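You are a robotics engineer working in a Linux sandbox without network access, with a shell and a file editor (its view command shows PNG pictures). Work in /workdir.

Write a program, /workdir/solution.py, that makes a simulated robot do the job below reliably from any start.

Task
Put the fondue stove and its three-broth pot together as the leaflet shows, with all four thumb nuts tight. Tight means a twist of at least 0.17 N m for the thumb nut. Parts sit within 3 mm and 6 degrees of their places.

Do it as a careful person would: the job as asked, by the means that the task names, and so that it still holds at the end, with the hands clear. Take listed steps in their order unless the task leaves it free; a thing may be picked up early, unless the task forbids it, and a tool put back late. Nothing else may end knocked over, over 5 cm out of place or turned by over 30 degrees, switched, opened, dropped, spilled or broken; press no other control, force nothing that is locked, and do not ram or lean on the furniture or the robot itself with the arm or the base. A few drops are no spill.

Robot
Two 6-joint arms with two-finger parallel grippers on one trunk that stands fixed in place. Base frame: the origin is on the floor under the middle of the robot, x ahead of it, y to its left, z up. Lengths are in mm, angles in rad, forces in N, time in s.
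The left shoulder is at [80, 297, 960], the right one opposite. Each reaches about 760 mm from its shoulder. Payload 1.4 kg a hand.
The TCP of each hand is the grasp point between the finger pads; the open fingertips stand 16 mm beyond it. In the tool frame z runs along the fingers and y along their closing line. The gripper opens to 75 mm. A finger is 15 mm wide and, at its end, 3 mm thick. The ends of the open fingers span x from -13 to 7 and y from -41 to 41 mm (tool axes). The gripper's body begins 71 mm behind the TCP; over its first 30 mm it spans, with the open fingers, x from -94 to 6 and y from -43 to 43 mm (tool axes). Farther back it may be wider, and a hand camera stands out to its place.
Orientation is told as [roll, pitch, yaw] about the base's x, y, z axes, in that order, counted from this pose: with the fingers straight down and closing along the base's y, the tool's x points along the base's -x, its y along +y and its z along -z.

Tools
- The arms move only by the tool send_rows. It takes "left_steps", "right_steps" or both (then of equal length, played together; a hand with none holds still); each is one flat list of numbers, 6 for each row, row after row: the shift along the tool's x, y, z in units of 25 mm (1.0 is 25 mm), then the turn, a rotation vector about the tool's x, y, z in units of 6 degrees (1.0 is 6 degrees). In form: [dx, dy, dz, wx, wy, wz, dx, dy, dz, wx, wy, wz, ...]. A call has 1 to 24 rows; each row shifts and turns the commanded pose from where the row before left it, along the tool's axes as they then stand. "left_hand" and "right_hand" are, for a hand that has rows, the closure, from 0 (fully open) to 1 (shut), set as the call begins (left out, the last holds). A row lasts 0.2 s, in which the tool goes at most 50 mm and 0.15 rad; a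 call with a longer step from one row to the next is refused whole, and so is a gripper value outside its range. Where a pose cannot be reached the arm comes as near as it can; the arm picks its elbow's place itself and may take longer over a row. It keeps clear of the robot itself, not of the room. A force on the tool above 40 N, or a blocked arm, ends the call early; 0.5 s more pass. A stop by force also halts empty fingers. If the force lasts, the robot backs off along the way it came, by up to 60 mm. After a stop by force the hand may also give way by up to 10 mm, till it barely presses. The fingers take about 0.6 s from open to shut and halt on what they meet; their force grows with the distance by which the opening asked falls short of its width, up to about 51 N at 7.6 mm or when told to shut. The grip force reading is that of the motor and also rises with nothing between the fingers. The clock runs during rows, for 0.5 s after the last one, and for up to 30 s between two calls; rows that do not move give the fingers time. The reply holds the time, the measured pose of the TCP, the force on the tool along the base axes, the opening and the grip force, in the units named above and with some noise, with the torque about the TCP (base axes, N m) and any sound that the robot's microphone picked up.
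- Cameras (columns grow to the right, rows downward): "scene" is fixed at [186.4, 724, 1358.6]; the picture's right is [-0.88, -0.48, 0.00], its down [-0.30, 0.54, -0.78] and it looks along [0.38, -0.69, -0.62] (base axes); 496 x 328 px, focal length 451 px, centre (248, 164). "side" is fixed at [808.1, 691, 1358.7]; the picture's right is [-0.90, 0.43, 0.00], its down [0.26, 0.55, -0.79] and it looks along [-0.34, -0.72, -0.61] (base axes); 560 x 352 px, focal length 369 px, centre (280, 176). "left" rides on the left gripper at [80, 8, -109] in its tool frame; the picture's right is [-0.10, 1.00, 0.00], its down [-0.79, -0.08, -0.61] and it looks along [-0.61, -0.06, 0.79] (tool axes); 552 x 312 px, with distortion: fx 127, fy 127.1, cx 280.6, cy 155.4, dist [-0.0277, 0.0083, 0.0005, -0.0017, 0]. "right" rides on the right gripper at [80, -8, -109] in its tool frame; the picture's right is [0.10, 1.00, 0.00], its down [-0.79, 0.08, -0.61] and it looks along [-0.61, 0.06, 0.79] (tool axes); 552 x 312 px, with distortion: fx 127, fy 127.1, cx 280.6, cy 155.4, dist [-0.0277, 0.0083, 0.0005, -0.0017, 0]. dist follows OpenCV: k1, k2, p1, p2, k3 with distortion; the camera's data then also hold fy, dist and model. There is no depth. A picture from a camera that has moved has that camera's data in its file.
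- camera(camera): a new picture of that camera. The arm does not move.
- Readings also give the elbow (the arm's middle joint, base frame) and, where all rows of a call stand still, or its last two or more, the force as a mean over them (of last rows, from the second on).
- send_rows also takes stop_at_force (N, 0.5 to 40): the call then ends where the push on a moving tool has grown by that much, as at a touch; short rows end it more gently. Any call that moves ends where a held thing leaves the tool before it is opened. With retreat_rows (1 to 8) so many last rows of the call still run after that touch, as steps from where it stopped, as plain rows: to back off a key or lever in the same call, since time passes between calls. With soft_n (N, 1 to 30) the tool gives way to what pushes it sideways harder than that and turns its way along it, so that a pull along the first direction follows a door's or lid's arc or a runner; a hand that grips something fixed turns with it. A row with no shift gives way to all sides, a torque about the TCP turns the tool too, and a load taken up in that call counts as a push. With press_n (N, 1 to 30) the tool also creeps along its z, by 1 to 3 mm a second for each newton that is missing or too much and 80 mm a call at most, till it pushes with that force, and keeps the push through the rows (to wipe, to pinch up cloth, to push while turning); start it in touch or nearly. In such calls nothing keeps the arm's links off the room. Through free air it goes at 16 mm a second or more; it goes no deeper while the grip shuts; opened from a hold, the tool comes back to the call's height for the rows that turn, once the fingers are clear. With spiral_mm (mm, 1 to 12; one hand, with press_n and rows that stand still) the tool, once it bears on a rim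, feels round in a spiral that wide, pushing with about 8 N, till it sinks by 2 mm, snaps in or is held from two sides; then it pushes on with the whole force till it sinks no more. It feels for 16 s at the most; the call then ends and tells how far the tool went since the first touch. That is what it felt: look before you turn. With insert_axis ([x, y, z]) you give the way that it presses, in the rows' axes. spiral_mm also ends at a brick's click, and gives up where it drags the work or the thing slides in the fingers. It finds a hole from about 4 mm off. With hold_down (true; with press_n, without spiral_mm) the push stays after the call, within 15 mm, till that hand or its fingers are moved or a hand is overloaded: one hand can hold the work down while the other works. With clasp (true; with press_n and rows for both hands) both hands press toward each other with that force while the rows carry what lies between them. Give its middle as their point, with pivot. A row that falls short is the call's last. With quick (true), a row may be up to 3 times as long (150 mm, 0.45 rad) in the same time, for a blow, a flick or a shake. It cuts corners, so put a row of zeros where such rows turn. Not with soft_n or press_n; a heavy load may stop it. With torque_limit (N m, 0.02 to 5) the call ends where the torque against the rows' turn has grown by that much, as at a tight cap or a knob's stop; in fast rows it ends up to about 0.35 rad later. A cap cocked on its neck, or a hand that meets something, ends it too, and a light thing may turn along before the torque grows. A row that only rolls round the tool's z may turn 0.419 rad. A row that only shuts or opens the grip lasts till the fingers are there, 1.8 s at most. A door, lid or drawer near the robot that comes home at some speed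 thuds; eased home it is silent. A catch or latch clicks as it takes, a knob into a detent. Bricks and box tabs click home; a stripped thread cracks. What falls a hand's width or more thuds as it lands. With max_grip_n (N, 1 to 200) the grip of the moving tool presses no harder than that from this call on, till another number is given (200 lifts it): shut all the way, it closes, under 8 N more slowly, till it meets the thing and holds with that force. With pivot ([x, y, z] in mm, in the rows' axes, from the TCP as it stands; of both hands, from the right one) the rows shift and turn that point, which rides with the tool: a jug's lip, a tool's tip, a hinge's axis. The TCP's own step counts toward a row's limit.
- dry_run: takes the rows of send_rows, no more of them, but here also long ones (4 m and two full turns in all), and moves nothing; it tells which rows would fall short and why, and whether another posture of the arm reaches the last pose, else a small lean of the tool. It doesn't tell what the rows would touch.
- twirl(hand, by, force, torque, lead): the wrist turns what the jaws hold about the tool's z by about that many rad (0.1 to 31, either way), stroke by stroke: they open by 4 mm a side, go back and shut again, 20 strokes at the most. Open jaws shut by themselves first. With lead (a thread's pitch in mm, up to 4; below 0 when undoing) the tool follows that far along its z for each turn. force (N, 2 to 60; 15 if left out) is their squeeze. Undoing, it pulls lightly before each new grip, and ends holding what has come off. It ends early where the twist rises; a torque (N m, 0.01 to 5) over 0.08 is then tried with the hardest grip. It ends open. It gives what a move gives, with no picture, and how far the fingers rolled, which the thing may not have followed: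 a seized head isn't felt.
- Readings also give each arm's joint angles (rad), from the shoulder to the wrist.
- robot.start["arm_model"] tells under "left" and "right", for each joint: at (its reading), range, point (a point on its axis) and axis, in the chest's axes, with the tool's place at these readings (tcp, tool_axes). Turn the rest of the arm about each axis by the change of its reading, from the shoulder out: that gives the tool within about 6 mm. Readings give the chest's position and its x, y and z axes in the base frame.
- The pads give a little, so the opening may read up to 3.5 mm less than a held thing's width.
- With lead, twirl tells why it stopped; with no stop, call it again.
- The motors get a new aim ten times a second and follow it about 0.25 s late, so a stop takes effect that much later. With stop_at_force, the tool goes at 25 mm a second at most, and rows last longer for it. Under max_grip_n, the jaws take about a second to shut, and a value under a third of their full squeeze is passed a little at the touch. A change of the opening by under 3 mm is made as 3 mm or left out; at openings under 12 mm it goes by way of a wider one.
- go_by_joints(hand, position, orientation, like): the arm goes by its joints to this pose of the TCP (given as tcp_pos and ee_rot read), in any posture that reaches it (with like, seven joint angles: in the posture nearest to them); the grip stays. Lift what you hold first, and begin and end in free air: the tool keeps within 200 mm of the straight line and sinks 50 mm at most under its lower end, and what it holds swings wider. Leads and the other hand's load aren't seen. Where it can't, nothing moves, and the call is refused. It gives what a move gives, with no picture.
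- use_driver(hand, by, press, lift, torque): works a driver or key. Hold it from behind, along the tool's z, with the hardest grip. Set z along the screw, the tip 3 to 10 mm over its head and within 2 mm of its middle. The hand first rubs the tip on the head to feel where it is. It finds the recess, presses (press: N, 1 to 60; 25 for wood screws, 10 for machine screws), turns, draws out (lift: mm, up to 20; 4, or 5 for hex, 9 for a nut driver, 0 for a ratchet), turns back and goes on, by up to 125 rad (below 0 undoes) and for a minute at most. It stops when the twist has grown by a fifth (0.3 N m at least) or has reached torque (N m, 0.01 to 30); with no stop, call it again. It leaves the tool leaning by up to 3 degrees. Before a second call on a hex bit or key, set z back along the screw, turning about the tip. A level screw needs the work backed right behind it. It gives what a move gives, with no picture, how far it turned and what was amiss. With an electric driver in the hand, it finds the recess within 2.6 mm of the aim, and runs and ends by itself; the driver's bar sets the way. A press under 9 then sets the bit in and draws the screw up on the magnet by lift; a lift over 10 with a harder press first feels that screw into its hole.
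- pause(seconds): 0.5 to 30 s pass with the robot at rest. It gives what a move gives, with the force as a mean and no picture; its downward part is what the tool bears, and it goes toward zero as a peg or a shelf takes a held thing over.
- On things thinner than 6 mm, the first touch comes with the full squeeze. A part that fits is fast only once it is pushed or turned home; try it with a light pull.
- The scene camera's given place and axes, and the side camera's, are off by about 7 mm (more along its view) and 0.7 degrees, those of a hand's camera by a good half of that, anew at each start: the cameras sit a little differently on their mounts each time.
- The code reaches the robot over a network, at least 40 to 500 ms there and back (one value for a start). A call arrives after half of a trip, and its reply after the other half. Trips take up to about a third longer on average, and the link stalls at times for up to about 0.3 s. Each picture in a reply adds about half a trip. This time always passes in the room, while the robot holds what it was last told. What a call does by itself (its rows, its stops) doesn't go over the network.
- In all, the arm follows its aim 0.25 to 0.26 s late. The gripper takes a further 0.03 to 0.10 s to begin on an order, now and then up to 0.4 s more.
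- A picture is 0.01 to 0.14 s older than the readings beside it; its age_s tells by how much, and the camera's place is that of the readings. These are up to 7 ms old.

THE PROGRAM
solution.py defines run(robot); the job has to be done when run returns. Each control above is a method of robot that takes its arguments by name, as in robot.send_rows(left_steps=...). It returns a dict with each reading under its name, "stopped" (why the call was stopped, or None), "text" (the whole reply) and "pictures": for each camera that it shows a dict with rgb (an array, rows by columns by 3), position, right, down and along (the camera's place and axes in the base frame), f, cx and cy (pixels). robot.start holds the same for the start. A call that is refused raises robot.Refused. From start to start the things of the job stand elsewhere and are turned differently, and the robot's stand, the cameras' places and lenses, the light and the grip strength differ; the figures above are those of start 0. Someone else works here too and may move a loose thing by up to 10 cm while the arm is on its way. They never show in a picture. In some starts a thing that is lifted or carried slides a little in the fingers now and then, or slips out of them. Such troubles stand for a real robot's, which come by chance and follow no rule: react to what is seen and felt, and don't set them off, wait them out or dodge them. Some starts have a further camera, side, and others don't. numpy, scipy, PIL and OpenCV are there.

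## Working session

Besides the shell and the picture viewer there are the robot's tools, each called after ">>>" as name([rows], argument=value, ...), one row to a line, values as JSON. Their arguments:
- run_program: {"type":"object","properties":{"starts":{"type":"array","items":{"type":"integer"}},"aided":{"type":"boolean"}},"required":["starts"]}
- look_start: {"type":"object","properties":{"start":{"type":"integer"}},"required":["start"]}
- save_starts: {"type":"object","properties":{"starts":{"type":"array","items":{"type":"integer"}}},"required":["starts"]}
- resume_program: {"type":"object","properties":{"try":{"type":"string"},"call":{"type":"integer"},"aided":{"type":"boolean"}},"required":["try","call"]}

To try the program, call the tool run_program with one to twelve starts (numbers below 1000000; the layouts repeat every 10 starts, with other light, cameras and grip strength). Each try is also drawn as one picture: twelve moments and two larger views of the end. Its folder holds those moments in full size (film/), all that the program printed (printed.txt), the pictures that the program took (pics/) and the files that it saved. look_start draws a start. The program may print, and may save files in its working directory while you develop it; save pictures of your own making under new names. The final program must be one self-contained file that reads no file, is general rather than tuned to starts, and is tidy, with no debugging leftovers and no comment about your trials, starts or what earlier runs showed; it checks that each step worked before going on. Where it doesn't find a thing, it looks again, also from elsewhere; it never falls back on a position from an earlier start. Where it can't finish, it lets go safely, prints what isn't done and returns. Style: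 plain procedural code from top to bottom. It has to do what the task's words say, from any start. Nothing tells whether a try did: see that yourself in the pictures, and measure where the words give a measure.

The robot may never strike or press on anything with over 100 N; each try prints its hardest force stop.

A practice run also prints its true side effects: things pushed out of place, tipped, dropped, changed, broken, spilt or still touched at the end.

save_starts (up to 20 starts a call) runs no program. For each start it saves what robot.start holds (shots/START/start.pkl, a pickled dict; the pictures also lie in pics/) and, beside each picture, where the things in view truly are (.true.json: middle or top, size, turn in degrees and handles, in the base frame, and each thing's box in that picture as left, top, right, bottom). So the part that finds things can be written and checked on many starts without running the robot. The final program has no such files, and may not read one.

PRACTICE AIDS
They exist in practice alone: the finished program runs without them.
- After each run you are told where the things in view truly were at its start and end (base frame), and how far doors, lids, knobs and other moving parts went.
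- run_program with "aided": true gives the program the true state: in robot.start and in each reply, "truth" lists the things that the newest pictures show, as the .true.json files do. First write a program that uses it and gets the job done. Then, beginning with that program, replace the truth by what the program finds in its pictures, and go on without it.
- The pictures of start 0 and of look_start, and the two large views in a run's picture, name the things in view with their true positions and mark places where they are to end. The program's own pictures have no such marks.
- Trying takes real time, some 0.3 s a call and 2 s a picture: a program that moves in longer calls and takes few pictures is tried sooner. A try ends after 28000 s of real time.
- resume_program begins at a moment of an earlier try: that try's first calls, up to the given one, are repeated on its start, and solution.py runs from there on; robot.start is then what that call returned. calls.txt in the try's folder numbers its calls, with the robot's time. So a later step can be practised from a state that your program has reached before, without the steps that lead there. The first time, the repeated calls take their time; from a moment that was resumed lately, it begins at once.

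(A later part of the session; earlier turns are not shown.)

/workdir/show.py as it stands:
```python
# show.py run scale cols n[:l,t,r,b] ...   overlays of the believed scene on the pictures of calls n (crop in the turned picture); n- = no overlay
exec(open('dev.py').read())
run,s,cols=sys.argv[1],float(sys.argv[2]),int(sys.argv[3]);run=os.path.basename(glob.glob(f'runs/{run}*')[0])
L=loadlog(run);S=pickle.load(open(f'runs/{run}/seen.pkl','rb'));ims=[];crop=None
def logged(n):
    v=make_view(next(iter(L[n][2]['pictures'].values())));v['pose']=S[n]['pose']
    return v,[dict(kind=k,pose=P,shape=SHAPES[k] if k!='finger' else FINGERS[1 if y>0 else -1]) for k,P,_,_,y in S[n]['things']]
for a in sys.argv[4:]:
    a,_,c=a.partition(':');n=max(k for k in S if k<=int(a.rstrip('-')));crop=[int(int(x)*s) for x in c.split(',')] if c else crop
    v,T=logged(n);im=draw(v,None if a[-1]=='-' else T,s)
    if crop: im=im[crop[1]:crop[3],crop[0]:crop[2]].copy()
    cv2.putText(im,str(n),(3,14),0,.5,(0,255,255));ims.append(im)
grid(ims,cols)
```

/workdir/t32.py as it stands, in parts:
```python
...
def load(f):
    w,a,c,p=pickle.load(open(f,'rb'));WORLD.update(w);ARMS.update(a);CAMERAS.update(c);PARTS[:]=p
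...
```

>>> run_program(starts=[30,31,32,33,34,35,36,37,38,39])

```text
start 30: the program ran to its end; ended at 2482 s after 1277 calls; force stops 0; side effects: none; picture: runs/015_start30/film.png
truly, at the start (base frame, mm): steel drip dish middle [661.0, 322.0, 750.0], turned 44.0 degrees; black burner cup middle [381.0, -110.0, 754.0], turned -90.0 degrees; blue fuel tin middle [309.0, -24.0, 759.0], turned 147.0 degrees; brass flame cover middle [391.0, 14.0, 749.0], turned -92.0 degrees; snuffer lid middle [375.0, 148.0, 751.0], turned -119.0 degrees; wooden leg middle [473.0, 276.0, 780.0], turned 106.0 degrees; wooden leg middle [423.0, 356.0, 780.0], turned -14.0 degrees; wooden leg middle [390.0, -49.0, 780.0], turned -88.0 degrees; wooden leg middle [362.0, 268.0, 780.0], turned 123.0 degrees; black support ring middle [637.0, 149.0, 745.0], turned 84.0 degrees; red enamel pot middle [590.0, -267.0, 785.0], turned -89.0 degrees; three-way divider middle [410.0, -416.0, 788.0], turned -95.0 degrees; splash guard middle [407.0, -236.0, 751.0], turned -97.0 degrees; thumb nut middle [424.0, 223.0, 746.0], turned -33.0 degrees; thumb nut middle [450.0, 79.0, 746.0], turned -178.0 degrees; thumb nut middle [490.0, 128.0, 746.0], turned 77.0 degrees
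truly, at the end (base frame, mm): steel drip dish middle [550.0, -48.0, 762.0], turned -40.0 degrees; black burner cup middle [550.0, -47.0, 770.0], turned -156.0 degrees; blue fuel tin middle [549.0, -46.0, 779.0], turned 136.0 degrees; brass flame cover middle [549.0, -46.0, 793.0], turned -102.0 degrees; snuffer lid middle [549.0, -45.0, 810.0], turned -170.0 degrees; wooden leg middle [483.0, 18.0, 798.0], turned 34.0 degrees; wooden leg middle [484.0, -116.0, 798.0], turned -108.0 degrees; wooden leg middle [617.0, 18.0, 798.0], turned -39.0 degrees; wooden leg middle [617.0, -115.0, 798.0], turned 45.0 degrees; black support ring middle [550.0, -49.0, 843.0], turned 90.0 degrees; red enamel pot middle [551.0, -48.0, 885.0], turned -92.0 degrees; three-way divider middle [544.0, -36.0, 900.0], turned 31.0 degrees; splash guard middle [550.0, -49.0, 934.0], turned -85.0 degrees; thumb nut middle [483.0, 18.0, 854.0], turned -33.0 degrees; thumb nut middle [483.0, -116.0, 854.0], turned -170.0 degrees; thumb nut middle [617.0, -115.0, 854.0], turned 23.0 degrees
Trouble with the dish: the dish doesn't sit in its place
Trouble with the dish: the dish doesn't sit in its place
Trouble with the nut: the fingers miss a nut
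Trouble with the nut: stopped in row 23 (right hand): the held thing left the tool; the commanded pose is now the measured one
Trouble with the divider: stopped in row 6 (right hand): the arm was blocked; the commanded pose is now the measured one
Trouble with the guard: the guard has moved
The stove is put together.
DEV calls 1278 pics 282 real 4861 cpu 321

start 31: the program ran to its end; ended at 2054 s after 1144 calls; force stops 0; side effects: none; picture: runs/015_start31/film.png
truly, at the start (base frame, mm): steel drip dish middle [706.0, 379.0, 750.0], turned -95.0 degrees; black burner cup middle [435.0, -58.0, 754.0], turned -85.0 degrees; blue fuel tin middle [414.0, 35.0, 759.0], turned -111.0 degrees; brass flame cover middle [425.0, 131.0, 749.0], turned -98.0 degrees; snuffer lid middle [535.0, 259.0, 751.0], turned 82.0 degrees; wooden leg middle [459.0, 360.0, 780.0], turned -118.0 degrees; wooden leg middle [506.0, 407.0, 780.0], turned 105.0 degrees; wooden leg middle [516.0, 141.0, 780.0], turned -1.0 degrees; wooden leg middle [475.0, 202.0, 780.0], turned -37.0 degrees; black support ring middle [686.0, 198.0, 745.0], turned -79.0 degrees; red enamel pot middle [641.0, -247.0, 785.0], turned -90.0 degrees; three-way divider middle [398.0, -353.0, 788.0], turned 18.0 degrees; splash guard middle [449.0, -195.0, 751.0], turned -94.0 degrees; thumb nut middle [390.0, 435.0, 746.0], turned -101.0 degrees; thumb nut middle [506.0, 353.0, 746.0], turned 13.0 degrees; thumb nut middle [577.0, 326.0, 746.0], turned 120.0 degrees
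truly, at the end (base frame, mm): steel drip dish middle [562.0, -10.0, 762.0], turned -138.0 degrees; black burner cup middle [563.0, -10.0, 770.0], turned -32.0 degrees; blue fuel tin middle [564.0, -10.0, 779.0], turned -142.0 degrees; brass flame cover middle [564.0, -10.0, 793.0], turned -89.0 degrees; snuffer lid middle [565.0, -10.0, 810.0], turned 101.0 degrees; wooden leg middle [494.0, -74.0, 798.0], turned 143.0 degrees; wooden leg middle [499.0, 60.0, 798.0], turned 35.0 degrees; wooden leg middle [627.0, -80.0, 798.0], turned -10.0 degrees; wooden leg middle [632.0, 54.0, 798.0], turned -80.0 degrees; black support ring middle [563.0, -10.0, 843.0], turned -92.0 degrees; red enamel pot middle [564.0, -11.0, 885.0], turned -91.0 degrees; three-way divider middle [554.0, -24.0, 900.0], turned 148.0 degrees; splash guard middle [565.0, -11.0, 934.0], turned -141.0 degrees; thumb nut middle [493.0, -74.0, 854.0], turned 166.0 degrees; thumb nut middle [499.0, 60.0, 854.0], turned -145.0 degrees; thumb nut middle [633.0, 54.0, 854.0], turned 97.0 degrees
Trouble with the divider: the divider doesn't sit in its place
The stove is put together.
DEV calls 1145 pics 260 real 4499 cpu 289

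start 32: the program ran to its end; ended at 242 s after 81 calls; force stops 3, the hardest at 40 N; side effects: none; picture: runs/015_start32/film.png
truly, at the start (base frame, mm): steel drip dish middle [714.0, 367.0, 750.0], turned -32.0 degrees; black burner cup middle [495.0, 14.0, 754.0], turned 86.0 degrees; blue fuel tin middle [414.0, -11.0, 759.0], turned 9.0 degrees; brass flame cover middle [481.0, 112.0, 749.0], turned -90.0 degrees; snuffer lid middle [443.0, 187.0, 751.0], turned 104.0 degrees; wooden leg middle [567.0, 223.0, 780.0], turned 97.0 degrees; wooden leg middle [418.0, 120.0, 780.0], turned -118.0 degrees; wooden leg middle [582.0, 383.0, 780.0], turned -51.0 degrees; wooden leg middle [534.0, 327.0, 780.0], turned 111.0 degrees; black support ring middle [699.0, 201.0, 745.0], turned -90.0 degrees; red enamel pot middle [755.0, -246.0, 785.0], turned -83.0 degrees; three-way divider middle [588.0, -380.0, 788.0], turned 109.0 degrees; splash guard middle [546.0, -207.0, 751.0], turned -100.0 degrees; thumb nut middle [495.0, 426.0, 746.0], turned -32.0 degrees; thumb nut middle [438.0, 300.0, 746.0], turned -87.0 degrees; thumb nut middle [499.0, 279.0, 746.0], turned -75.0 degrees
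truly, at the end (base frame, mm): steel drip dish middle [800.0, 393.0, 750.0], turned -31.0 degrees; black burner cup middle [495.0, 14.0, 754.0], turned 86.0 degrees; blue fuel tin middle [414.0, -11.0, 759.0], turned 9.0 degrees; brass flame cover middle [481.0, 112.0, 749.0], turned -90.0 degrees; snuffer lid middle [443.0, 187.0, 751.0], turned 104.0 degrees; wooden leg middle [567.0, 223.0, 780.0], turned 97.0 degrees; wooden leg middle [418.0, 120.0, 780.0], turned -118.0 degrees; wooden leg middle [582.0, 383.0, 780.0], turned -51.0 degrees; wooden leg middle [534.0, 327.0, 780.0], turned 111.0 degrees; black support ring middle [699.0, 201.0, 745.0], turned -90.0 degrees; red enamel pot middle [755.0, -246.0, 785.0], turned -83.0 degrees; three-way divider middle [588.0, -380.0, 788.0], turned 109.0 degrees; splash guard middle [546.0, -207.0, 751.0], turned -100.0 degrees; thumb nut middle [495.0, 426.0, 746.0], turned -32.0 degrees; thumb nut middle [438.0, 300.0, 746.0], turned -87.0 degrees; thumb nut middle [499.0, 279.0, 746.0], turned -75.0 degrees
Trouble with the dish: the dish was not where it had been
Trouble with the dish: stopped in row 4 (left hand): the arm was blocked (hand on something outside); the commanded pose is now the measured one
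Trouble with the dish: stopped in row 2 (left hand): the force on the tool passed its limit at 40 N (the readings are from after the stop); the commanded pose is now the measured one
Trouble with the dish: stopped in row 5 (left hand): the force on the tool passed its limit at 40 N (the readings are from after the stop); the commanded pose is now the measured one
Trouble with the dish: stopped in row 2 (left hand): the force on the tool passed its limit at 40 N (the readings are from after the stop); the commanded pose is now the measured one
Trouble with the dish: no grip takes the dish to its place
Trouble with the dish: no grip takes the dish to its place
Trouble with the dish: no grip takes the dish to its place
Trouble with the dish: no grip takes the dish to its place
Trouble with the dish: no grip takes the dish to its place
Trouble with the dish: no grip takes the dish to its place
Trouble with the dish: no grip takes the dish to its place
Trouble with the dish: no grip takes the dish to its place
Trouble with the dish: no grip takes the dish to its place
Not done: dish, cup, tin, cover, snuffer, leg, leg, leg, leg, ring, nut, nut, nut, nut, pot, divider, guard
DEV calls 82 pics 23 real 777 cpu 212

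start 33: the program ran to its end; ended at 3565 s after 1874 calls; force stops 0; side effects: none; picture: runs/015_start33/film.png
truly, at the start (base frame, mm): steel drip dish middle [734.0, 280.0, 750.0], turned 174.0 degrees; black burner cup middle [485.0, -135.0, 754.0], turned -72.0 degrees; blue fuel tin middle [479.0, -19.0, 759.0], turned 108.0 degrees; brass flame cover middle [474.0, 89.0, 749.0], turned 136.0 degrees; snuffer lid middle [426.0, 185.0, 751.0], turned -15.0 degrees; wooden leg middle [507.0, 279.0, 780.0], turned -25.0 degrees; wooden leg middle [556.0, 318.0, 780.0], turned 57.0 degrees; wooden leg middle [636.0, 224.0, 780.0], turned -152.0 degrees; wooden leg middle [547.0, 229.0, 780.0], turned 160.0 degrees; black support ring middle [685.0, 101.0, 745.0], turned -85.0 degrees; red enamel pot middle [714.0, -343.0, 785.0], turned -70.0 degrees; three-way divider middle [510.0, -443.0, 788.0], turned -1.0 degrees; splash guard middle [509.0, -286.0, 751.0], turned -86.0 degrees; thumb nut middle [463.0, 325.0, 746.0], turned 8.0 degrees; thumb nut middle [526.0, 165.0, 746.0], turned 173.0 degrees; thumb nut middle [555.0, 83.0, 746.0], turned -26.0 degrees
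truly, at the end (base frame, mm): steel drip dish middle [604.0, -119.0, 762.0], turned 131.0 degrees; black burner cup middle [605.0, -119.0, 770.0], turned -46.0 degrees; blue fuel tin middle [606.0, -119.0, 779.0], turned 149.0 degrees; brass flame cover middle [606.0, -120.0, 793.0], turned 92.0 degrees; snuffer lid middle [607.0, -120.0, 810.0], turned -100.0 degrees; wooden leg middle [688.0, -72.0, 798.0], turned -116.0 degrees; wooden leg middle [559.0, -35.0, 798.0], turned -22.0 degrees; wooden leg middle [523.0, -164.0, 798.0], turned 156.0 degrees; wooden leg middle [651.0, -201.0, 798.0], turned 111.0 degrees; black support ring middle [605.0, -117.0, 843.0], turned -106.0 degrees; red enamel pot middle [606.0, -118.0, 885.0], turned -97.0 degrees; three-way divider middle [595.0, -129.0, 900.0], turned 138.0 degrees; splash guard middle [509.0, -286.0, 751.0], turned -86.0 degrees; thumb nut middle [522.0, -164.0, 854.0], turned -100.0 degrees; thumb nut middle [651.0, -201.0, 854.0], turned 121.0 degrees; thumb nut middle [688.0, -72.0, 854.0], turned -67.0 degrees
Trouble with the leg: the leg doesn't sit in its place
Trouble with the leg: the leg doesn't sit in its place
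Trouble with the nut: the fingers miss a nut
Trouble with the nut: the fingers miss a nut
Trouble with the nut: stopped in row 12 (left hand): the held thing left the tool; the commanded pose is now the measured one
Trouble with the pot: the pot doesn't sit in its place
Trouble with the pot: the right hand falls short
Trouble with the divider: the divider was not where it had been
Trouble with the divider: the divider doesn't sit in its place
Trouble with the divider: the divider has moved
Trouble with the divider: the divider was not where it had been
Trouble with the divider: no divider is to be seen
Trouble with the divider: no divider is to be seen
Trouble with the divider: the divider was not where it had been
Trouble with the divider: no divider is to be seen
Trouble with the divider: no divider is to be seen
Trouble with the divider: no divider is to be seen
Trouble with the divider: the divider was not where it had been
Trouble with the divider: no divider is to be seen
Trouble with the divider: no divider is to be seen
Trouble with the divider: no divider is to be seen
Not done: divider, guard
DEV calls 1875 pics 405 real 6217 cpu 630

start 34: the program ran to its end; ended at 923 s after 593 calls; force stops 0; side effects: none; picture: runs/015_start34/film.png
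truly, at the start (base frame, mm): steel drip dish middle [709.0, 278.0, 750.0], turned -140.0 degrees; black burner cup middle [446.0, -154.0, 754.0], turned 151.0 degrees; blue fuel tin middle [418.0, -66.0, 759.0], turned -93.0 degrees; brass flame cover middle [417.0, 43.0, 749.0], turned 143.0 degrees; snuffer lid middle [507.0, 316.0, 751.0], turned -3.0 degrees; wooden leg middle [509.0, 64.0, 780.0], turned 66.0 degrees; wooden leg middle [518.0, 115.0, 780.0], turned -93.0 degrees; wooden leg middle [403.0, 246.0, 780.0], turned -168.0 degrees; wooden leg middle [447.0, 313.0, 780.0], turned -31.0 degrees; black support ring middle [678.0, 98.0, 745.0], turned -81.0 degrees; red enamel pot middle [666.0, -356.0, 785.0], turned 96.0 degrees; three-way divider middle [468.0, -453.0, 788.0], turned 88.0 degrees; splash guard middle [497.0, -296.0, 751.0], turned -89.0 degrees; thumb nut middle [400.0, 332.0, 746.0], turned 149.0 degrees; thumb nut middle [384.0, 149.0, 746.0], turned -81.0 degrees; thumb nut middle [531.0, 165.0, 746.0], turned -5.0 degrees
truly, at the end (base frame, mm): steel drip dish middle [573.0, -123.0, 762.0], turned 150.0 degrees; black burner cup middle [573.0, -123.0, 770.0], turned -168.0 degrees; blue fuel tin middle [573.0, -123.0, 779.0], turned -113.0 degrees; brass flame cover middle [574.0, -123.0, 793.0], turned 160.0 degrees; snuffer lid middle [574.0, -123.0, 810.0], turned -37.0 degrees; wooden leg middle [641.0, -189.0, 798.0], turned 29.0 degrees; wooden leg middle [506.0, -55.0, 798.0], turned -93.0 degrees; wooden leg middle [640.0, -56.0, 798.0], turned 154.0 degrees; wooden leg middle [507.0, -190.0, 798.0], turned -118.0 degrees; black support ring middle [574.0, -122.0, 843.0], turned -90.0 degrees; red enamel pot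 middle [666.0, -356.0, 785.0], turned 96.0 degrees; three-way divider middle [468.0, -453.0, 788.0], turned 88.0 degrees; splash guard middle [497.0, -296.0, 751.0], turned -89.0 degrees; thumb nut middle [400.0, 332.0, 746.0], turned 149.0 degrees; thumb nut middle [620.0, 151.0, 746.0], turned 48.0 degrees; thumb nut middle [531.0, 165.0, 746.0], turned -5.0 degrees
Trouble with the cover: the cover was not where it had been
Trouble with the nut: the fingers miss a nut
Trouble with the nut: the fingers miss a nut
Trouble with the nut: the fingers miss a nut
Trouble with the nut: the fingers miss a nut
Trouble with the nut: the fingers miss a nut
Trouble with the nut: stopped in row 5 (right hand): the held thing left the tool; the commanded pose is now the measured one
Trouble with the nut: stopped in row 1 (right hand): the held thing left the tool; the commanded pose is now the measured one
Trouble with the nut: the fingers miss a nut
Trouble with the nut: the fingers miss a nut
Trouble with the nut: the fingers miss a nut
Trouble with the nut: the fingers miss a nut
Trouble with the nut: the fingers miss a nut
Trouble with the nut: the fingers miss a nut
Trouble with the nut: the fingers miss a nut
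Not done: nut, nut, nut, nut, pot, divider, guard
DEV calls 594 pics 142 real 1536 cpu 214

start 35: the program ran to its end; ended at 2445 s after 1309 calls; force stops 0; side effects: none; picture: runs/015_start35/film.png
truly, at the start (base frame, mm): steel drip dish middle [635.0, 243.0, 750.0], turned -175.0 degrees; black burner cup middle [442.0, -219.0, 754.0], turned 155.0 degrees; blue fuel tin middle [501.0, 93.0, 759.0], turned 24.0 degrees; brass flame cover middle [504.0, 9.0, 749.0], turned -103.0 degrees; snuffer lid middle [416.0, 78.0, 751.0], turned -92.0 degrees; wooden leg middle [421.0, 154.0, 780.0], turned -40.0 degrees; wooden leg middle [511.0, 230.0, 780.0], turned -72.0 degrees; wooden leg middle [381.0, 212.0, 780.0], turned -160.0 degrees; wooden leg middle [597.0, 160.0, 780.0], turned 16.0 degrees; black support ring middle [662.0, 46.0, 745.0], turned -90.0 degrees; red enamel pot middle [682.0, -437.0, 785.0], turned 92.0 degrees; three-way divider middle [494.0, -532.0, 788.0], turned -87.0 degrees; splash guard middle [507.0, -364.0, 751.0], turned 4.0 degrees; thumb nut middle [430.0, 223.0, 746.0], turned -164.0 degrees; thumb nut middle [368.0, -152.0, 746.0], turned -163.0 degrees; thumb nut middle [363.0, 2.0, 746.0], turned 66.0 degrees
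truly, at the end (base frame, mm): steel drip dish middle [566.0, -167.0, 762.0], turned -108.0 degrees; black burner cup middle [566.0, -166.0, 770.0], turned -137.0 degrees; blue fuel tin middle [566.0, -166.0, 779.0], turned 2.0 degrees; brass flame cover middle [565.0, -166.0, 793.0], turned -154.0 degrees; snuffer lid middle [565.0, -165.0, 810.0], turned -97.0 degrees; wooden leg middle [634.0, -101.0, 798.0], turned -57.0 degrees; wooden leg middle [499.0, -234.0, 798.0], turned -142.0 degrees; wooden leg middle [633.0, -234.0, 798.0], turned 160.0 degrees; wooden leg middle [500.0, -99.0, 798.0], turned -18.0 degrees; black support ring middle [566.0, -167.0, 843.0], turned -90.0 degrees; red enamel pot middle [567.0, -166.0, 885.0], turned 90.0 degrees; three-way divider middle [558.0, -153.0, 900.0], turned 30.0 degrees; splash guard middle [568.0, -166.0, 934.0], turned 15.0 degrees; thumb nut middle [500.0, -100.0, 854.0], turned 22.0 degrees; thumb nut middle [633.0, -235.0, 854.0], turned 69.0 degrees; thumb nut middle [634.0, -101.0, 854.0], turned 40.0 degrees
Trouble with the tin: the tin doesn't sit in its place
Trouble with the leg: the leg doesn't sit in its place
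Trouble with the divider: stopped in row 15 (right hand): the arm was blocked; the commanded pose is now the measured one
Trouble with the divider: stopped in row 3 (right hand): the arm was blocked; the commanded pose is now the measured one
The stove is put together.
DEV calls 1310 pics 292 real 5087 cpu 315

start 36: the program ran to its end; ended at 3825 s after 1595 calls; force stops 0; side effects: none; picture: runs/015_start36/film.png
truly, at the start (base frame, mm): steel drip dish middle [577.0, 315.0, 750.0], turned 117.0 degrees; black burner cup middle [347.0, -124.0, 754.0], turned -80.0 degrees; blue fuel tin middle [325.0, -11.0, 759.0], turned -124.0 degrees; brass flame cover middle [423.0, 300.0, 749.0], turned 11.0 degrees; snuffer lid middle [309.0, 161.0, 751.0], turned -79.0 degrees; wooden leg middle [372.0, 201.0, 780.0], turned 23.0 degrees; wooden leg middle [429.0, 228.0, 780.0], turned -112.0 degrees; wooden leg middle [376.0, 83.0, 780.0], turned 104.0 degrees; wooden leg middle [373.0, 147.0, 780.0], turned 142.0 degrees; black support ring middle [598.0, 145.0, 745.0], turned -88.0 degrees; red enamel pot middle [583.0, -242.0, 785.0], turned -3.0 degrees; three-way divider middle [305.0, -435.0, 788.0], turned 104.0 degrees; splash guard middle [362.0, -246.0, 751.0], turned -90.0 degrees; thumb nut middle [303.0, 356.0, 746.0], turned -45.0 degrees; thumb nut middle [388.0, 367.0, 746.0], turned 45.0 degrees; thumb nut middle [455.0, 178.0, 746.0], turned 86.0 degrees
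truly, at the end (base frame, mm): steel drip dish middle [503.0, -48.0, 762.0], turned 54.0 degrees; black burner cup middle [504.0, -47.0, 770.0], turned 145.0 degrees; brass flame cover middle [505.0, -46.0, 793.0], turned -20.0 degrees; snuffer lid middle [505.0, -46.0, 810.0], turned -82.0 degrees; wooden leg middle [435.0, -115.0, 798.0], turned -35.0 degrees; wooden leg middle [435.0, 18.0, 798.0], turned -175.0 degrees; wooden leg middle [570.0, 19.0, 798.0], turned 32.0 degrees; wooden leg middle [569.0, -115.0, 798.0], turned 48.0 degrees; black support ring middle [503.0, -49.0, 843.0], turned -90.0 degrees; red enamel pot middle [504.0, -49.0, 885.0], turned 89.0 degrees; three-way divider middle [522.0, -37.0, 878.0], turned -11.0 degrees; splash guard middle [362.0, -246.0, 751.0], turned -90.0 degrees; thumb nut middle [435.0, 19.0, 854.0], turned 106.0 degrees; thumb nut middle [435.0, -115.0, 854.0], turned -96.0 degrees; thumb nut middle [569.0, -116.0, 854.0], turned -110.0 degrees; thumb nut middle [569.0, 18.0, 854.0], turned 106.0 degrees
Trouble with the cup: the cup doesn't sit in its place
Trouble with the cup: the fingers don't get round the cup
Trouble with the cup: the grip on the cup is not right
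Trouble with the ring: the ring was not where it had been
Trouble with the nut: the fingers miss a nut
Trouble with the nut: the fingers don't get round the nut
Trouble with the divider: the divider doesn't sit in its place
Trouble with the divider: no divider is to be seen
Trouble with the divider: no divider is to be seen
Trouble with the divider: no divider is to be seen
Trouble with the divider: no divider is to be seen
Trouble with the divider: no divider is to be seen
Trouble with the divider: no divider is to be seen
Trouble with the divider: no divider is to be seen
Trouble with the divider: no divider is to be seen
Trouble with the divider: no divider is to be seen
Trouble with the divider: no divider is to be seen
Trouble with the divider: no divider is to be seen
Trouble with the divider: no divider is to be seen
Trouble with the divider: no divider is to be seen
Not done: divider, guard
DEV calls 1596 pics 404 real 6502 cpu 757

start 37: the program ran to its end; ended at 1520 s after 794 calls; force stops 0; side effects: none; picture: runs/015_start37/film.png
truly, at the start (base frame, mm): steel drip dish middle [742.0, 328.0, 750.0], turned 112.0 degrees; black burner cup middle [441.0, -103.0, 754.0], turned -94.0 degrees; blue fuel tin middle [531.0, 147.0, 759.0], turned 105.0 degrees; brass flame cover middle [438.0, 33.0, 749.0], turned 7.0 degrees; snuffer lid middle [417.0, 135.0, 751.0], turned -75.0 degrees; wooden leg middle [553.0, 372.0, 780.0], turned 166.0 degrees; wooden leg middle [529.0, 253.0, 780.0], turned -50.0 degrees; wooden leg middle [462.0, 295.0, 780.0], turned -140.0 degrees; wooden leg middle [406.0, 339.0, 780.0], turned 118.0 degrees; black support ring middle [683.0, 143.0, 745.0], turned -96.0 degrees; red enamel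 pot middle [717.0, -310.0, 785.0], turned -91.0 degrees; three-way divider middle [463.0, -397.0, 788.0], turned -88.0 degrees; splash guard middle [459.0, -232.0, 751.0], turned -85.0 degrees; thumb nut middle [492.0, 367.0, 746.0], turned -151.0 degrees; thumb nut middle [429.0, 232.0, 746.0], turned 4.0 degrees; thumb nut middle [593.0, 327.0, 746.0], turned 103.0 degrees
truly, at the end (base frame, mm): steel drip dish middle [566.0, -26.0, 762.0], turned 53.0 degrees; black burner cup middle [567.0, -26.0, 770.0], turned -32.0 degrees; blue fuel tin middle [566.0, -27.0, 779.0], turned 89.0 degrees; brass flame cover middle [567.0, -27.0, 793.0], turned 39.0 degrees; snuffer lid middle [567.0, -26.0, 810.0], turned -79.0 degrees; wooden leg middle [503.0, -97.0, 798.0], turned 74.0 degrees; wooden leg middle [636.0, -91.0, 798.0], turned -42.0 degrees; wooden leg middle [629.0, 44.0, 798.0], turned 128.0 degrees; wooden leg middle [495.0, 36.0, 798.0], turned 21.0 degrees; black support ring middle [566.0, -27.0, 843.0], turned -87.0 degrees; red enamel pot middle [717.0, -310.0, 785.0], turned -91.0 degrees; three-way divider middle [463.0, -397.0, 788.0], turned -88.0 degrees; splash guard middle [459.0, -232.0, 751.0], turned -85.0 degrees; thumb nut middle [492.0, 367.0, 746.0], turned -151.0 degrees; thumb nut middle [429.0, 232.0, 746.0], turned 4.0 degrees; thumb nut middle [629.0, 44.0, 854.0], turned 57.0 degrees
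Trouble with the snuffer: the snuffer has moved
Trouble with the nut: the fingers miss a nut
Trouble with the nut: the fingers miss a nut
Trouble with the nut: the fingers miss a nut
Trouble with the nut: the fingers miss a nut
Trouble with the nut: the fingers miss a nut
Trouble with the nut: the fingers miss a nut
Trouble with the nut: the base has moved
Trouble with the nut: the base has moved
Trouble with the nut: the fingers miss a nut
Trouble with the nut: the base has moved
Trouble with the nut: the fingers miss a nut
Trouble with the nut: the fingers miss a nut
Trouble with the nut: the fingers miss a nut
Trouble with the nut: the fingers miss a nut
Trouble with the nut: the fingers miss a nut
Trouble with the nut: the base has moved
Not done: nut, nut, nut, pot, divider, guard
DEV calls 795 pics 168 real 2571 cpu 243

start 38: the program ran to its end; ended at 2748 s after 1423 calls; force stops 0; side effects: st nut on the floor; picture: runs/015_start38/film.png
truly, at the start (base frame, mm): steel drip dish middle [787.0, 295.0, 750.0], turned 12.0 degrees; black burner cup middle [428.0, -116.0, 754.0], turned 69.0 degrees; blue fuel tin middle [437.0, -22.0, 759.0], turned 110.0 degrees; brass flame cover middle [431.0, 62.0, 749.0], turned -90.0 degrees; snuffer lid middle [483.0, 282.0, 751.0], turned -47.0 degrees; wooden leg middle [555.0, 271.0, 780.0], turned -43.0 degrees; wooden leg middle [416.0, 304.0, 780.0], turned -163.0 degrees; wooden leg middle [664.0, 292.0, 780.0], turned -82.0 degrees; wooden leg middle [417.0, 189.0, 780.0], turned 123.0 degrees; black support ring middle [708.0, 136.0, 745.0], turned 178.0 degrees; red enamel pot middle [705.0, -261.0, 785.0], turned -89.0 degrees; three-way divider middle [500.0, -401.0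, 788.0], turned -62.0 degrees; splash guard middle [471.0, -245.0, 751.0], turned -90.0 degrees; thumb nut middle [512.0, 109.0, 746.0], turned -42.0 degrees; thumb nut middle [606.0, 299.0, 746.0], turned 69.0 degrees; thumb nut middle [411.0, 122.0, 746.0], turned 95.0 degrees
truly, at the end (base frame, mm): steel drip dish middle [398.0, -46.0, 762.0], turned -78.0 degrees; black burner cup middle [398.0, -45.0, 770.0], turned 80.0 degrees; blue fuel tin middle [398.0, -45.0, 779.0], turned 88.0 degrees; brass flame cover middle [398.0, -46.0, 793.0], turned -172.0 degrees; snuffer lid middle [398.0, -46.0, 810.0], turned 149.0 degrees; wooden leg middle [493.0, -38.0, 798.0], turned -96.0 degrees; wooden leg middle [304.0, -55.0, 798.0], turned 82.0 degrees; wooden leg middle [389.0, 48.0, 798.0], turned -125.0 degrees; wooden leg middle [408.0, -141.0, 798.0], turned 12.0 degrees; black support ring middle [398.0, -46.0, 843.0], turned 140.0 degrees; red enamel pot middle [705.0, -261.0, 785.0], turned -89.0 degrees; three-way divider middle [500.0, -401.0, 788.0], turned -62.0 degrees; splash guard middle [471.0, -245.0, 751.0], turned -90.0 degrees; thumb nut middle [237.0, -122.0, 6.0], turned -130.0 degrees; thumb nut middle [493.0, -37.0, 854.0], turned -17.0 degrees; thumb nut middle [408.0, -141.0, 854.0], turned -32.0 degrees
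Trouble with the leg: the leg was not where it had been
Trouble with the nut: a part slipped out of the left hand
Trouble with the nut: a part slipped out of the right hand
Trouble with the nut: the nut doesn't sit in its place
Trouble with the nut: the right hand falls short
Trouble with the nut: a part slipped out of the right hand
Trouble with the nut: no nut is to be seen
Trouble with the nut: no nut is to be seen
Trouble with the nut: no nut is to be seen
Trouble with the nut: no nut is to be seen
Trouble with the nut: no nut is to be seen
Trouble with the nut: no nut is to be seen
Trouble with the nut: no nut is to be seen
Trouble with the nut: no nut is to be seen
Trouble with the nut: no nut is to be seen
Trouble with the nut: no nut is to be seen
Not done: nut, pot, divider, guard
DEV calls 1424 pics 347 real 4605 cpu 569

start 39: the program ran to its end; ended at 3802 s after 1629 calls; force stops 0; side effects: none; picture: runs/015_start39/film.png
truly, at the start (base frame, mm): steel drip dish middle [515.0, 261.0, 750.0], turned -164.0 degrees; black burner cup middle [307.0, -159.0, 754.0], turned -10.0 degrees; blue fuel tin middle [342.0, -75.0, 759.0], turned -82.0 degrees; brass flame cover middle [293.0, 15.0, 749.0], turned 154.0 degrees; snuffer lid middle [338.0, 107.0, 751.0], turned -111.0 degrees; wooden leg middle [345.0, 232.0, 780.0], turned -97.0 degrees; wooden leg middle [656.0, 265.0, 780.0], turned -107.0 degrees; wooden leg middle [678.0, 219.0, 780.0], turned -113.0 degrees; wooden leg middle [280.0, 321.0, 780.0], turned 148.0 degrees; black support ring middle [536.0, 98.0, 745.0], turned -97.0 degrees; red enamel pot middle [612.0, -405.0, 785.0], turned -85.0 degrees; three-way divider middle [355.0, -451.0, 788.0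], turned -107.0 degrees; splash guard middle [337.0, -289.0, 751.0], turned -88.0 degrees; thumb nut middle [403.0, 133.0, 746.0], turned -153.0 degrees; thumb nut middle [338.0, 299.0, 746.0], turned 158.0 degrees; thumb nut middle [400.0, 41.0, 746.0], turned 27.0 degrees
truly, at the end (base frame, mm): steel drip dish middle [499.0, -99.0, 762.0], turned 160.0 degrees; black burner cup middle [499.0, -99.0, 770.0], turned 62.0 degrees; blue fuel tin middle [500.0, -99.0, 779.0], turned 169.0 degrees; brass flame cover middle [500.0, -99.0, 793.0], turned 73.0 degrees; snuffer lid middle [500.0, -99.0, 810.0], turned -131.0 degrees; wooden leg middle [566.0, -30.0, 798.0], turned -138.0 degrees; wooden leg middle [431.0, -31.0, 798.0], turned -84.0 degrees; wooden leg middle [432.0, -165.0, 798.0], turned -161.0 degrees; wooden leg middle [567.0, -165.0, 798.0], turned 97.0 degrees; black support ring middle [500.0, -98.0, 843.0], turned -90.0 degrees; red enamel pot middle [501.0, -97.0, 885.0], turned -90.0 degrees; three-way divider middle [499.0, -76.0, 878.0], turned -32.0 degrees; splash guard middle [337.0, -289.0, 751.0], turned -88.0 degrees; thumb nut middle [566.0, -30.0, 854.0], turned 170.0 degrees; thumb nut middle [432.0, -31.0, 854.0], turned 19.0 degrees; thumb nut middle [433.0, -165.0, 854.0], turned -41.0 degrees
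Trouble with the cup: the cup doesn't go into its seat
Trouble with the nut: the fingers miss a nut
Trouble with the divider: the divider doesn't sit in its place
Trouble with the divider: the grip on the divider is not right
Trouble with the divider: the divider was not where it had been
Trouble with the divider: no divider is to be seen
Trouble with the divider: no divider is to be seen
Trouble with the divider: no divider is to be seen
Trouble with the divider: no divider is to be seen
Trouble with the divider: no divider is to be seen
Trouble with the divider: the divider was not where it had been
Trouble with the divider: no divider is to be seen
Trouble with the divider: no divider is to be seen
Trouble with the divider: no divider is to be seen
Trouble with the divider: no divider is to be seen
Trouble with the divider: no divider is to be seen
Not done: divider, guard
DEV calls 1630 pics 390 real 6647 cpu 653
```

```bash
cd /workdir
awk '/fit nut/{f=1} f' runs/015_start37/notes.txt | grep -v "hover\| at \| width\| shut\|lifted\|regain" | head -64 | cut -c1-130
```

```text
390 fit nut [630.9 28.5] left cost 2.3 tilt 45 
403  over nut 0.98/25 base 0.83/65 [-3.3 1.2 29.2 0.6 0.1 -0.1]
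408   above nut 0.86/27 [-0.1 0.5 2.8 0.2 0.6 0.]
414  probe nut 0.71/27 [0.5 -0.2 -4.7 0.4 1.1 -0.]
418  left nut 1.00/49 [0.3 0. 0.4 -0.2 0.1 -0.] base 0.83/68 [562.1 -38.3 -1.2]
418 tighten left span 70 tilt 50 cost 6.4
420   seen 0.0 nut 0.94/43 [67.1 67.1 114.5] base 0.84/40 [562.3 -37.4 -0.8]
423   stroke 70 23.8 32.4 0.06 [-0.4, 1.1, 4.0]
427   stroke 69 23.6 36.0 0.11 [-6.1, 2.7, 1.5]
429   seen 0.4 nut 0.87/25 [67.1 67.1 113.7] base 0.74/106 [562.8 -37.9 -1.]
432   stroke 69 23.9 36.0 0.08 [-5.7, 1.0, 0.0]
436   stroke 69 23.9 36.6 0.08 [-3.2, 1.5, 2.0]
438   seen 0.8 nut 0.93/27 [67.1 67.1 113.1] base 0.77/106 [562.7 -38.7 -1.]
441   stroke 69 23.4 32.1 0.08 [-5.7, 0.9, 0.3]
445   stroke 69 23.8 35.7 0.07 [-5.3, 1.5, -0.4]
447   seen 1.2 nut 0.69/29 [67.2 67.1 113.1] base 0.75/107 [563.3 -38. -1.]
450   stroke 69 23.9 32.6 0.05 [-4.6, 0.6, -1.1]
454   stroke 69 23.6 36.8 0.1 [-4.9, -0.3, -0.2]
456   seen 1.5 nut 0.83/28 [67.2 67.1 113.] base 0.71/109 [563.1 -39. -1.1]
459   stroke 69 23.6 34.7 0.08 [-6.6, 1.1, 0.4]
463   stroke 69 23.9 32.9 0.05 [-3.4, 0.7, 0.3]
465   seen 1.9 nut 0.78/29 [67.2 67.1 112.5] base 0.74/106 [562.9 -38.9 -1.1]
468   stroke 69 23.9 32.7 0.04 [-6.6, 2.5, 0.5]
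472   stroke 69 23.4 31.4 0.08 [-5.6, 0.9, -0.4]
474   seen 2.3 nut 0.71/30 [67.2 67.1 112.1] base 0.75/106 [562.9 -38.9 -1.1]
477   stroke 69 23.8 35.5 0.08 [-5.4, 1.6, 0.3]
481   stroke 70 23.9 32.8 0.07 [-5.5, 1.8, -0.4]
483   seen 2.7 nut 0.78/30 [67.2 67.1 111.7] base 0.76/106 [562.8 -39.4 -1.]
486   stroke 69 23.6 36.1 0.06 [-2.4, 0.6, -0.4]
490   stroke 69 23.6 35.0 0.1 [-6.4, 2.0, 0.8]
492   seen 3.1 nut 0.77/32 [67.2 67.1 111.2] base 0.72/105 [563.1 -39.1 -1.1]
495   stroke 69 23.9 35.9 0.05 [0.4, -0.8, 0.6]
499   stroke 70 23.9 32.3 0.06 [-4.8, 0.5, 0.2]
501   seen 3.5 nut 0.73/29 [67.2 67.1 110.9] base 0.72/106 [562.9 -39.4 -1.]
504   stroke 69 23.4 31.3 0.03 [-7.1, 2.3, 2.0]
508   stroke 70 23.6 36.0 0.02 [-6.7, 1.9, 0.6]
510   seen 3.8 nut 0.84/31 [67.3 67.1 110.7] base 0.71/107 [563.5 -39.4 -1.1]
513   stroke 69 23.9 32.2 0.05 [-6.0, 2.1, 1.3]
517   stroke 70 23.9 36.1 0.08 [-5.8, 2.0, 1.9]
519   seen 4.2 nut 0.81/31 [67.3 67.1 110.3] base 0.75/106 [563.2 -39.9 -1.2]
522   stroke 69 23.6 32.1 0.08 [-4.2, 0.8, 0.0]
526   stroke 69 23.6 36.0 0.08 [-6.3, 2.2, 0.3]
528   seen 4.6 nut 0.83/32 [67.3 67.1 110.] base 0.73/106 [563.1 -39.8 -1.2]
531 STOP stopped in row 3 (left hand): the torque grew by the amount asked; the commanded pose is now the measured one
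531   stroke 5 24.1 39.9 -0.06 [-3.4, 1.8, 0.3]
533   seen 4.6 nut 0.77/32 [67.3 67.1 110.] base 0.77/26 [563.2 -38. -1.4]
539   stroke 70 23.9 32.7 0.04 [-5.8, -1.7, 0.4]
545   stroke 69 23.8 32.5 0.1 [-3.3, -1.8, 0.4]
547   seen 5.0 nut 0.93/32 [67.3 67.1 109.8] base 0.78/107 [562.5 -38.7 -0.8]
551 TROUBLE the fingers miss a nut 
554 tighten right span 50 tilt 50 cost 7.6
559   seen 5.0 nut 0.70/37 [67.4 67. 109.7] base 0.87/55 [568.2 -31.2 -0.1]
564   stroke 49 23.6 35.6 0.04 [-3.0, -0.9, 9.5]
570 STOP stopped in row 4 (right hand): the torque grew by the amount asked; the commanded pose is now the measured one
570   stroke 10 24.7 45.1 -0.24 [-2.7, 2.6, -8.2]
572   seen 5.2 nut 0.77/29 [67.3 67. 109.8] base 0.89/60 [560.8 -33. 1.6]
576 TROUBLE the fingers miss a nut 
579 tighten left span 70 tilt 45 cost 8.0
584   seen 5.2 nut 0.93/43 [67.3 67.1 109.7] base 0.77/40 [560.4 -33.7 1.3]
589   stroke 71 23.4 31.3 0.04 [-5.0, 2.3, 6.8]
595 STOP stopped in row 3 (left hand): the torque grew by the amount asked; the commanded pose is now the measured one
595   stroke 4 24.5 46.1 -0.25 [-4.7, 3.4, 0.1]
597   seen 5.4 nut 0.82/36 [67.3 67.1 109.7] base 0.85/42 [555.7 -32.8 2.6]
603   stroke 69 23.8 35.6 0.07 [-4.9, 1.0, 0.1]
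```

```bash
cd /workdir && awk '/fit nut/{f=1} f' runs/015_start34/notes.txt | grep -v "hover\| at \| width\| shut\|lifted\|regain" | head -40 | cut -c1-130
```

```text
421 fit nut [641.3 -39.7] right cost 1.9 tilt 45 
440  over nut 0.82/21 base 0.95/61 [6.4 -4.1 29. 0.4 0.1 -0.4]
451   above nut 0.85/21 [-0.6 -0.2 3.9 -0.3 0.2 -0.1]
453  probe nut 0.77/20 [0.6 0.5 5. -0.1 -0.1 -0.2]
454   felt nut 0.77/20 [0.4 -3. -4.7 3.5 -4.7 -0.5]
455  spiral nut 0.90/10 [-1.3 0.1 -5.3 2. 8.7 -2.5] base 0.91/44 [575.9 -111.3 1.9]
459  left nut 0.89/31 [0.6 -0.2 1.1 -0.5 0.1 -2.2] base 0.89/63 [576.1 -109.7 2.3]
459 tighten right span 70 tilt 50 cost 6.2
461   seen 0.0 nut 0.96/30 [67.1 67. 114.8] base 0.92/66 [577.1 -108.9 2.3]
465 TROUBLE the fingers miss a nut 
468 tighten right span 70 tilt 50 cost 7.2
470   seen 0.0 nut 0.92/29 [67. 67. 115.] base 0.91/66 [580. -107.3 1.6]
474 TROUBLE the fingers miss a nut 
477 tighten left span 60 tilt 65 cost 7.5
478 REACH  row 1 (row 1: the arm can't take that pose from this posture; short by 9.0 mm and 0.035 rad)
right joint
right joints a
483   seen 0.0 nut 0.93/22 [67.1 67. 114.8] base 0.77/44 [577.6 -106.8 1.5]
487   stroke 58 23.8 27.3 0.07 [3.1, 0.0, -0.6]
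491 TROUBLE the fingers miss a nut 
494 tighten right span 50 tilt 50 cost 7.9
497   seen 0.2 nut 0.10/38 [67.1 67. 114.6] base 0.88/53 [577.8 -108.9 1.5]
500 TROUBLE the fingers miss a nut 
503 tighten right span 90 tilt 55 cost 8.5
505   seen 0.2 nut 0.25/40 [67.1 67. 114.6] base 0.77/35 [570.1 -122.3 -0.]
509 TROUBLE the fingers miss a nut 
512 tighten right span 80 tilt 50 cost 7.6
514   seen 0.2 nut 0.09/32 [67.1 67. 114.6] base 0.87/52 [577.6 -108.5 1.4]
519 STOP stopped in row 5 (right hand): the held thing left the tool; the commanded pose is now the measured one
519 TROUBLE stopped in row 5 (right hand): the held thing left the tool; the commanded pose is now the measured one 
520 STOP stopped in row 1 (right hand): the held thing left the tool; the commanded pose is now the measured one
520 TROUBLE stopped in row 1 (right hand): the held thing left the tool; the commanded pose is now the measured one 
523 tighten left span 60 tilt 65 cost 8.6
528   seen 0.2 nut 0.21/17 [67.1 67. 114.7] base 0.90/53 [576.7 -108. 1.3]
532 TROUBLE the fingers miss a nut 
535 tighten right span 50 tilt 50 cost 9.0
539   seen 0.2 nut 0.05/36 [67.1 67. 114.7] base 0.72/50 [577.3 -109. 1.7]
541 TROUBLE the fingers miss a nut 
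544 tighten left span 50 tilt 55 cost 9.2
548   seen 0.2 nut 0.09/26 [67.1 67. 114.7] base 0.80/37 [579.8 -108.6 1.4]
```

```bash
cd /workdir && cat > wd.py <<'E'
# wd.py run a b : per call: arm, rows, hand, width, grip force, tcp, force
import pickle,sys,glob,numpy as np
L=pickle.load(open(glob.glob(f'runs/{sys.argv[1]}*/log.pkl')[0],'rb'))
for lo,hi in zip(sys.argv[2::2],sys.argv[3::2]):
  for n in range(int(lo),int(hi)+1):
    name,k,r=L[n]
    if name=='camera': print(n,'cam',k['camera']);continue
    for a in('left','right'):
        if a+'_steps' in k: print(n,a[0],len(k[a+'_steps'])//6,'h%.2f'%k[a+'_hand'] if a+'_hand' in k else '',r[a+'_gripper_width'],r[a+'_grasp_force'],r[a+'_tcp_pos'],r[a+'_ft_force'],r[a+'_moment'][2],(r['stopped'] or '')[17:60])
E
python wd.py 015_start34 460 465 470 474 486 491; python wd.py 015_start37 547 551 572 576;  python show.py 015_start34 3 3 455:200,70,340,190 459 461 470 483 497
```

```text
460 r 12 h0.49 38.2 0.1 [618.5, -68.9, 885.1] [-1.2, 0.3, 1.9] -0.03 
461 cam right
462 r 4  38.2 0.2 [614.3, -68.9, 860.9] [1.0, -2.2, 1.7] -0.06 
463 r 5  38.2 0.3 [615.3, -68.8, 858.6] [-2.7, -2.6, 1.9] -0.01 
464 r 5  38.2 0.6 [619.7, -67.9, 860.4] [1.6, -1.9, 0.6] 0.04 
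465 r 1 h0.73 20.7 1.6 [621.9, -71.6, 859.6] [3.0, -3.3, 2.5] -0.03 
470 cam right
471 r 5  39.0 0.1 [611.8, -66.4, 864.2] [-3.9, -1.9, 0.9] -0.03 
472 r 6  39.0 0.0 [612.2, -66.1, 862.6] [-2.9, -2.3, 1.5] 0.0 
473 r 6  38.6 0.0 [612.8, -66.3, 860.9] [-12.2, -5.0, 6.2] -0.12 
474 r 1 h0.73 19.9 0.1 [618.1, -69.0, 859.9] [-5.0, -4.8, 6.4] -0.07 
486 l 1 h0.73 23.8 27.1 [627.8, -60.6, 880.6] [4.4, -2.8, 0.0] -0.07 
487 l 10  23.8 27.3 [640.9, -39.6, 876.4] [3.1, 0.0, -0.6] 0.07 
488 l 1 h0.49 37.8 0.1 [638.0, -40.7, 875.9] [-4.9, 2.2, 0.0] 0.03 
489 l 10  37.8 0.1 [628.2, -59.9, 880.7] [-4.2, 4.1, 0.6] -0.03 
490 l 2  37.8 0.0 [629.0, -57.8, 881.5] [-3.1, 1.8, 0.8] -0.05 
491 l 1 h0.73 19.9 0.1 [629.2, -57.8, 881.0] [-4.5, 3.5, 0.7] -0.05 
547 cam left
548 l 11  37.1 0.0 [610.0, 43.3, 870.2] [-17.2, 6.9, 10.2] -0.37 
549 l 7  36.5 0.1 [609.5, 43.5, 866.7] [-22.7, 6.8, 20.9] -0.48 
550 l 6  36.5 0.1 [608.9, 43.2, 866.3] [-17.6, 4.0, 23.7] -0.31 
551 l 1 h0.73 18.7 0.1 [610.8, 35.7, 865.3] [-17.7, 2.8, 21.2] -0.18 
572 cam right
573 r 3  38.5 0.1 [621.9, 33.5, 881.4] [-5.0, -1.9, -0.6] -0.06 
574 r 3  38.5 0.0 [634.9, 42.9, 888.8] [-6.1, -2.2, 0.5] -0.01 
575 r 4  38.5 0.1 [623.3, 37.2, 896.2] [3.7, 1.1, 0.6] 0.05 
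576 r 1 h0.73 20.5 0.0 [622.2, 35.9, 894.9] [-2.3, -1.0, -1.8] 0.0 
```

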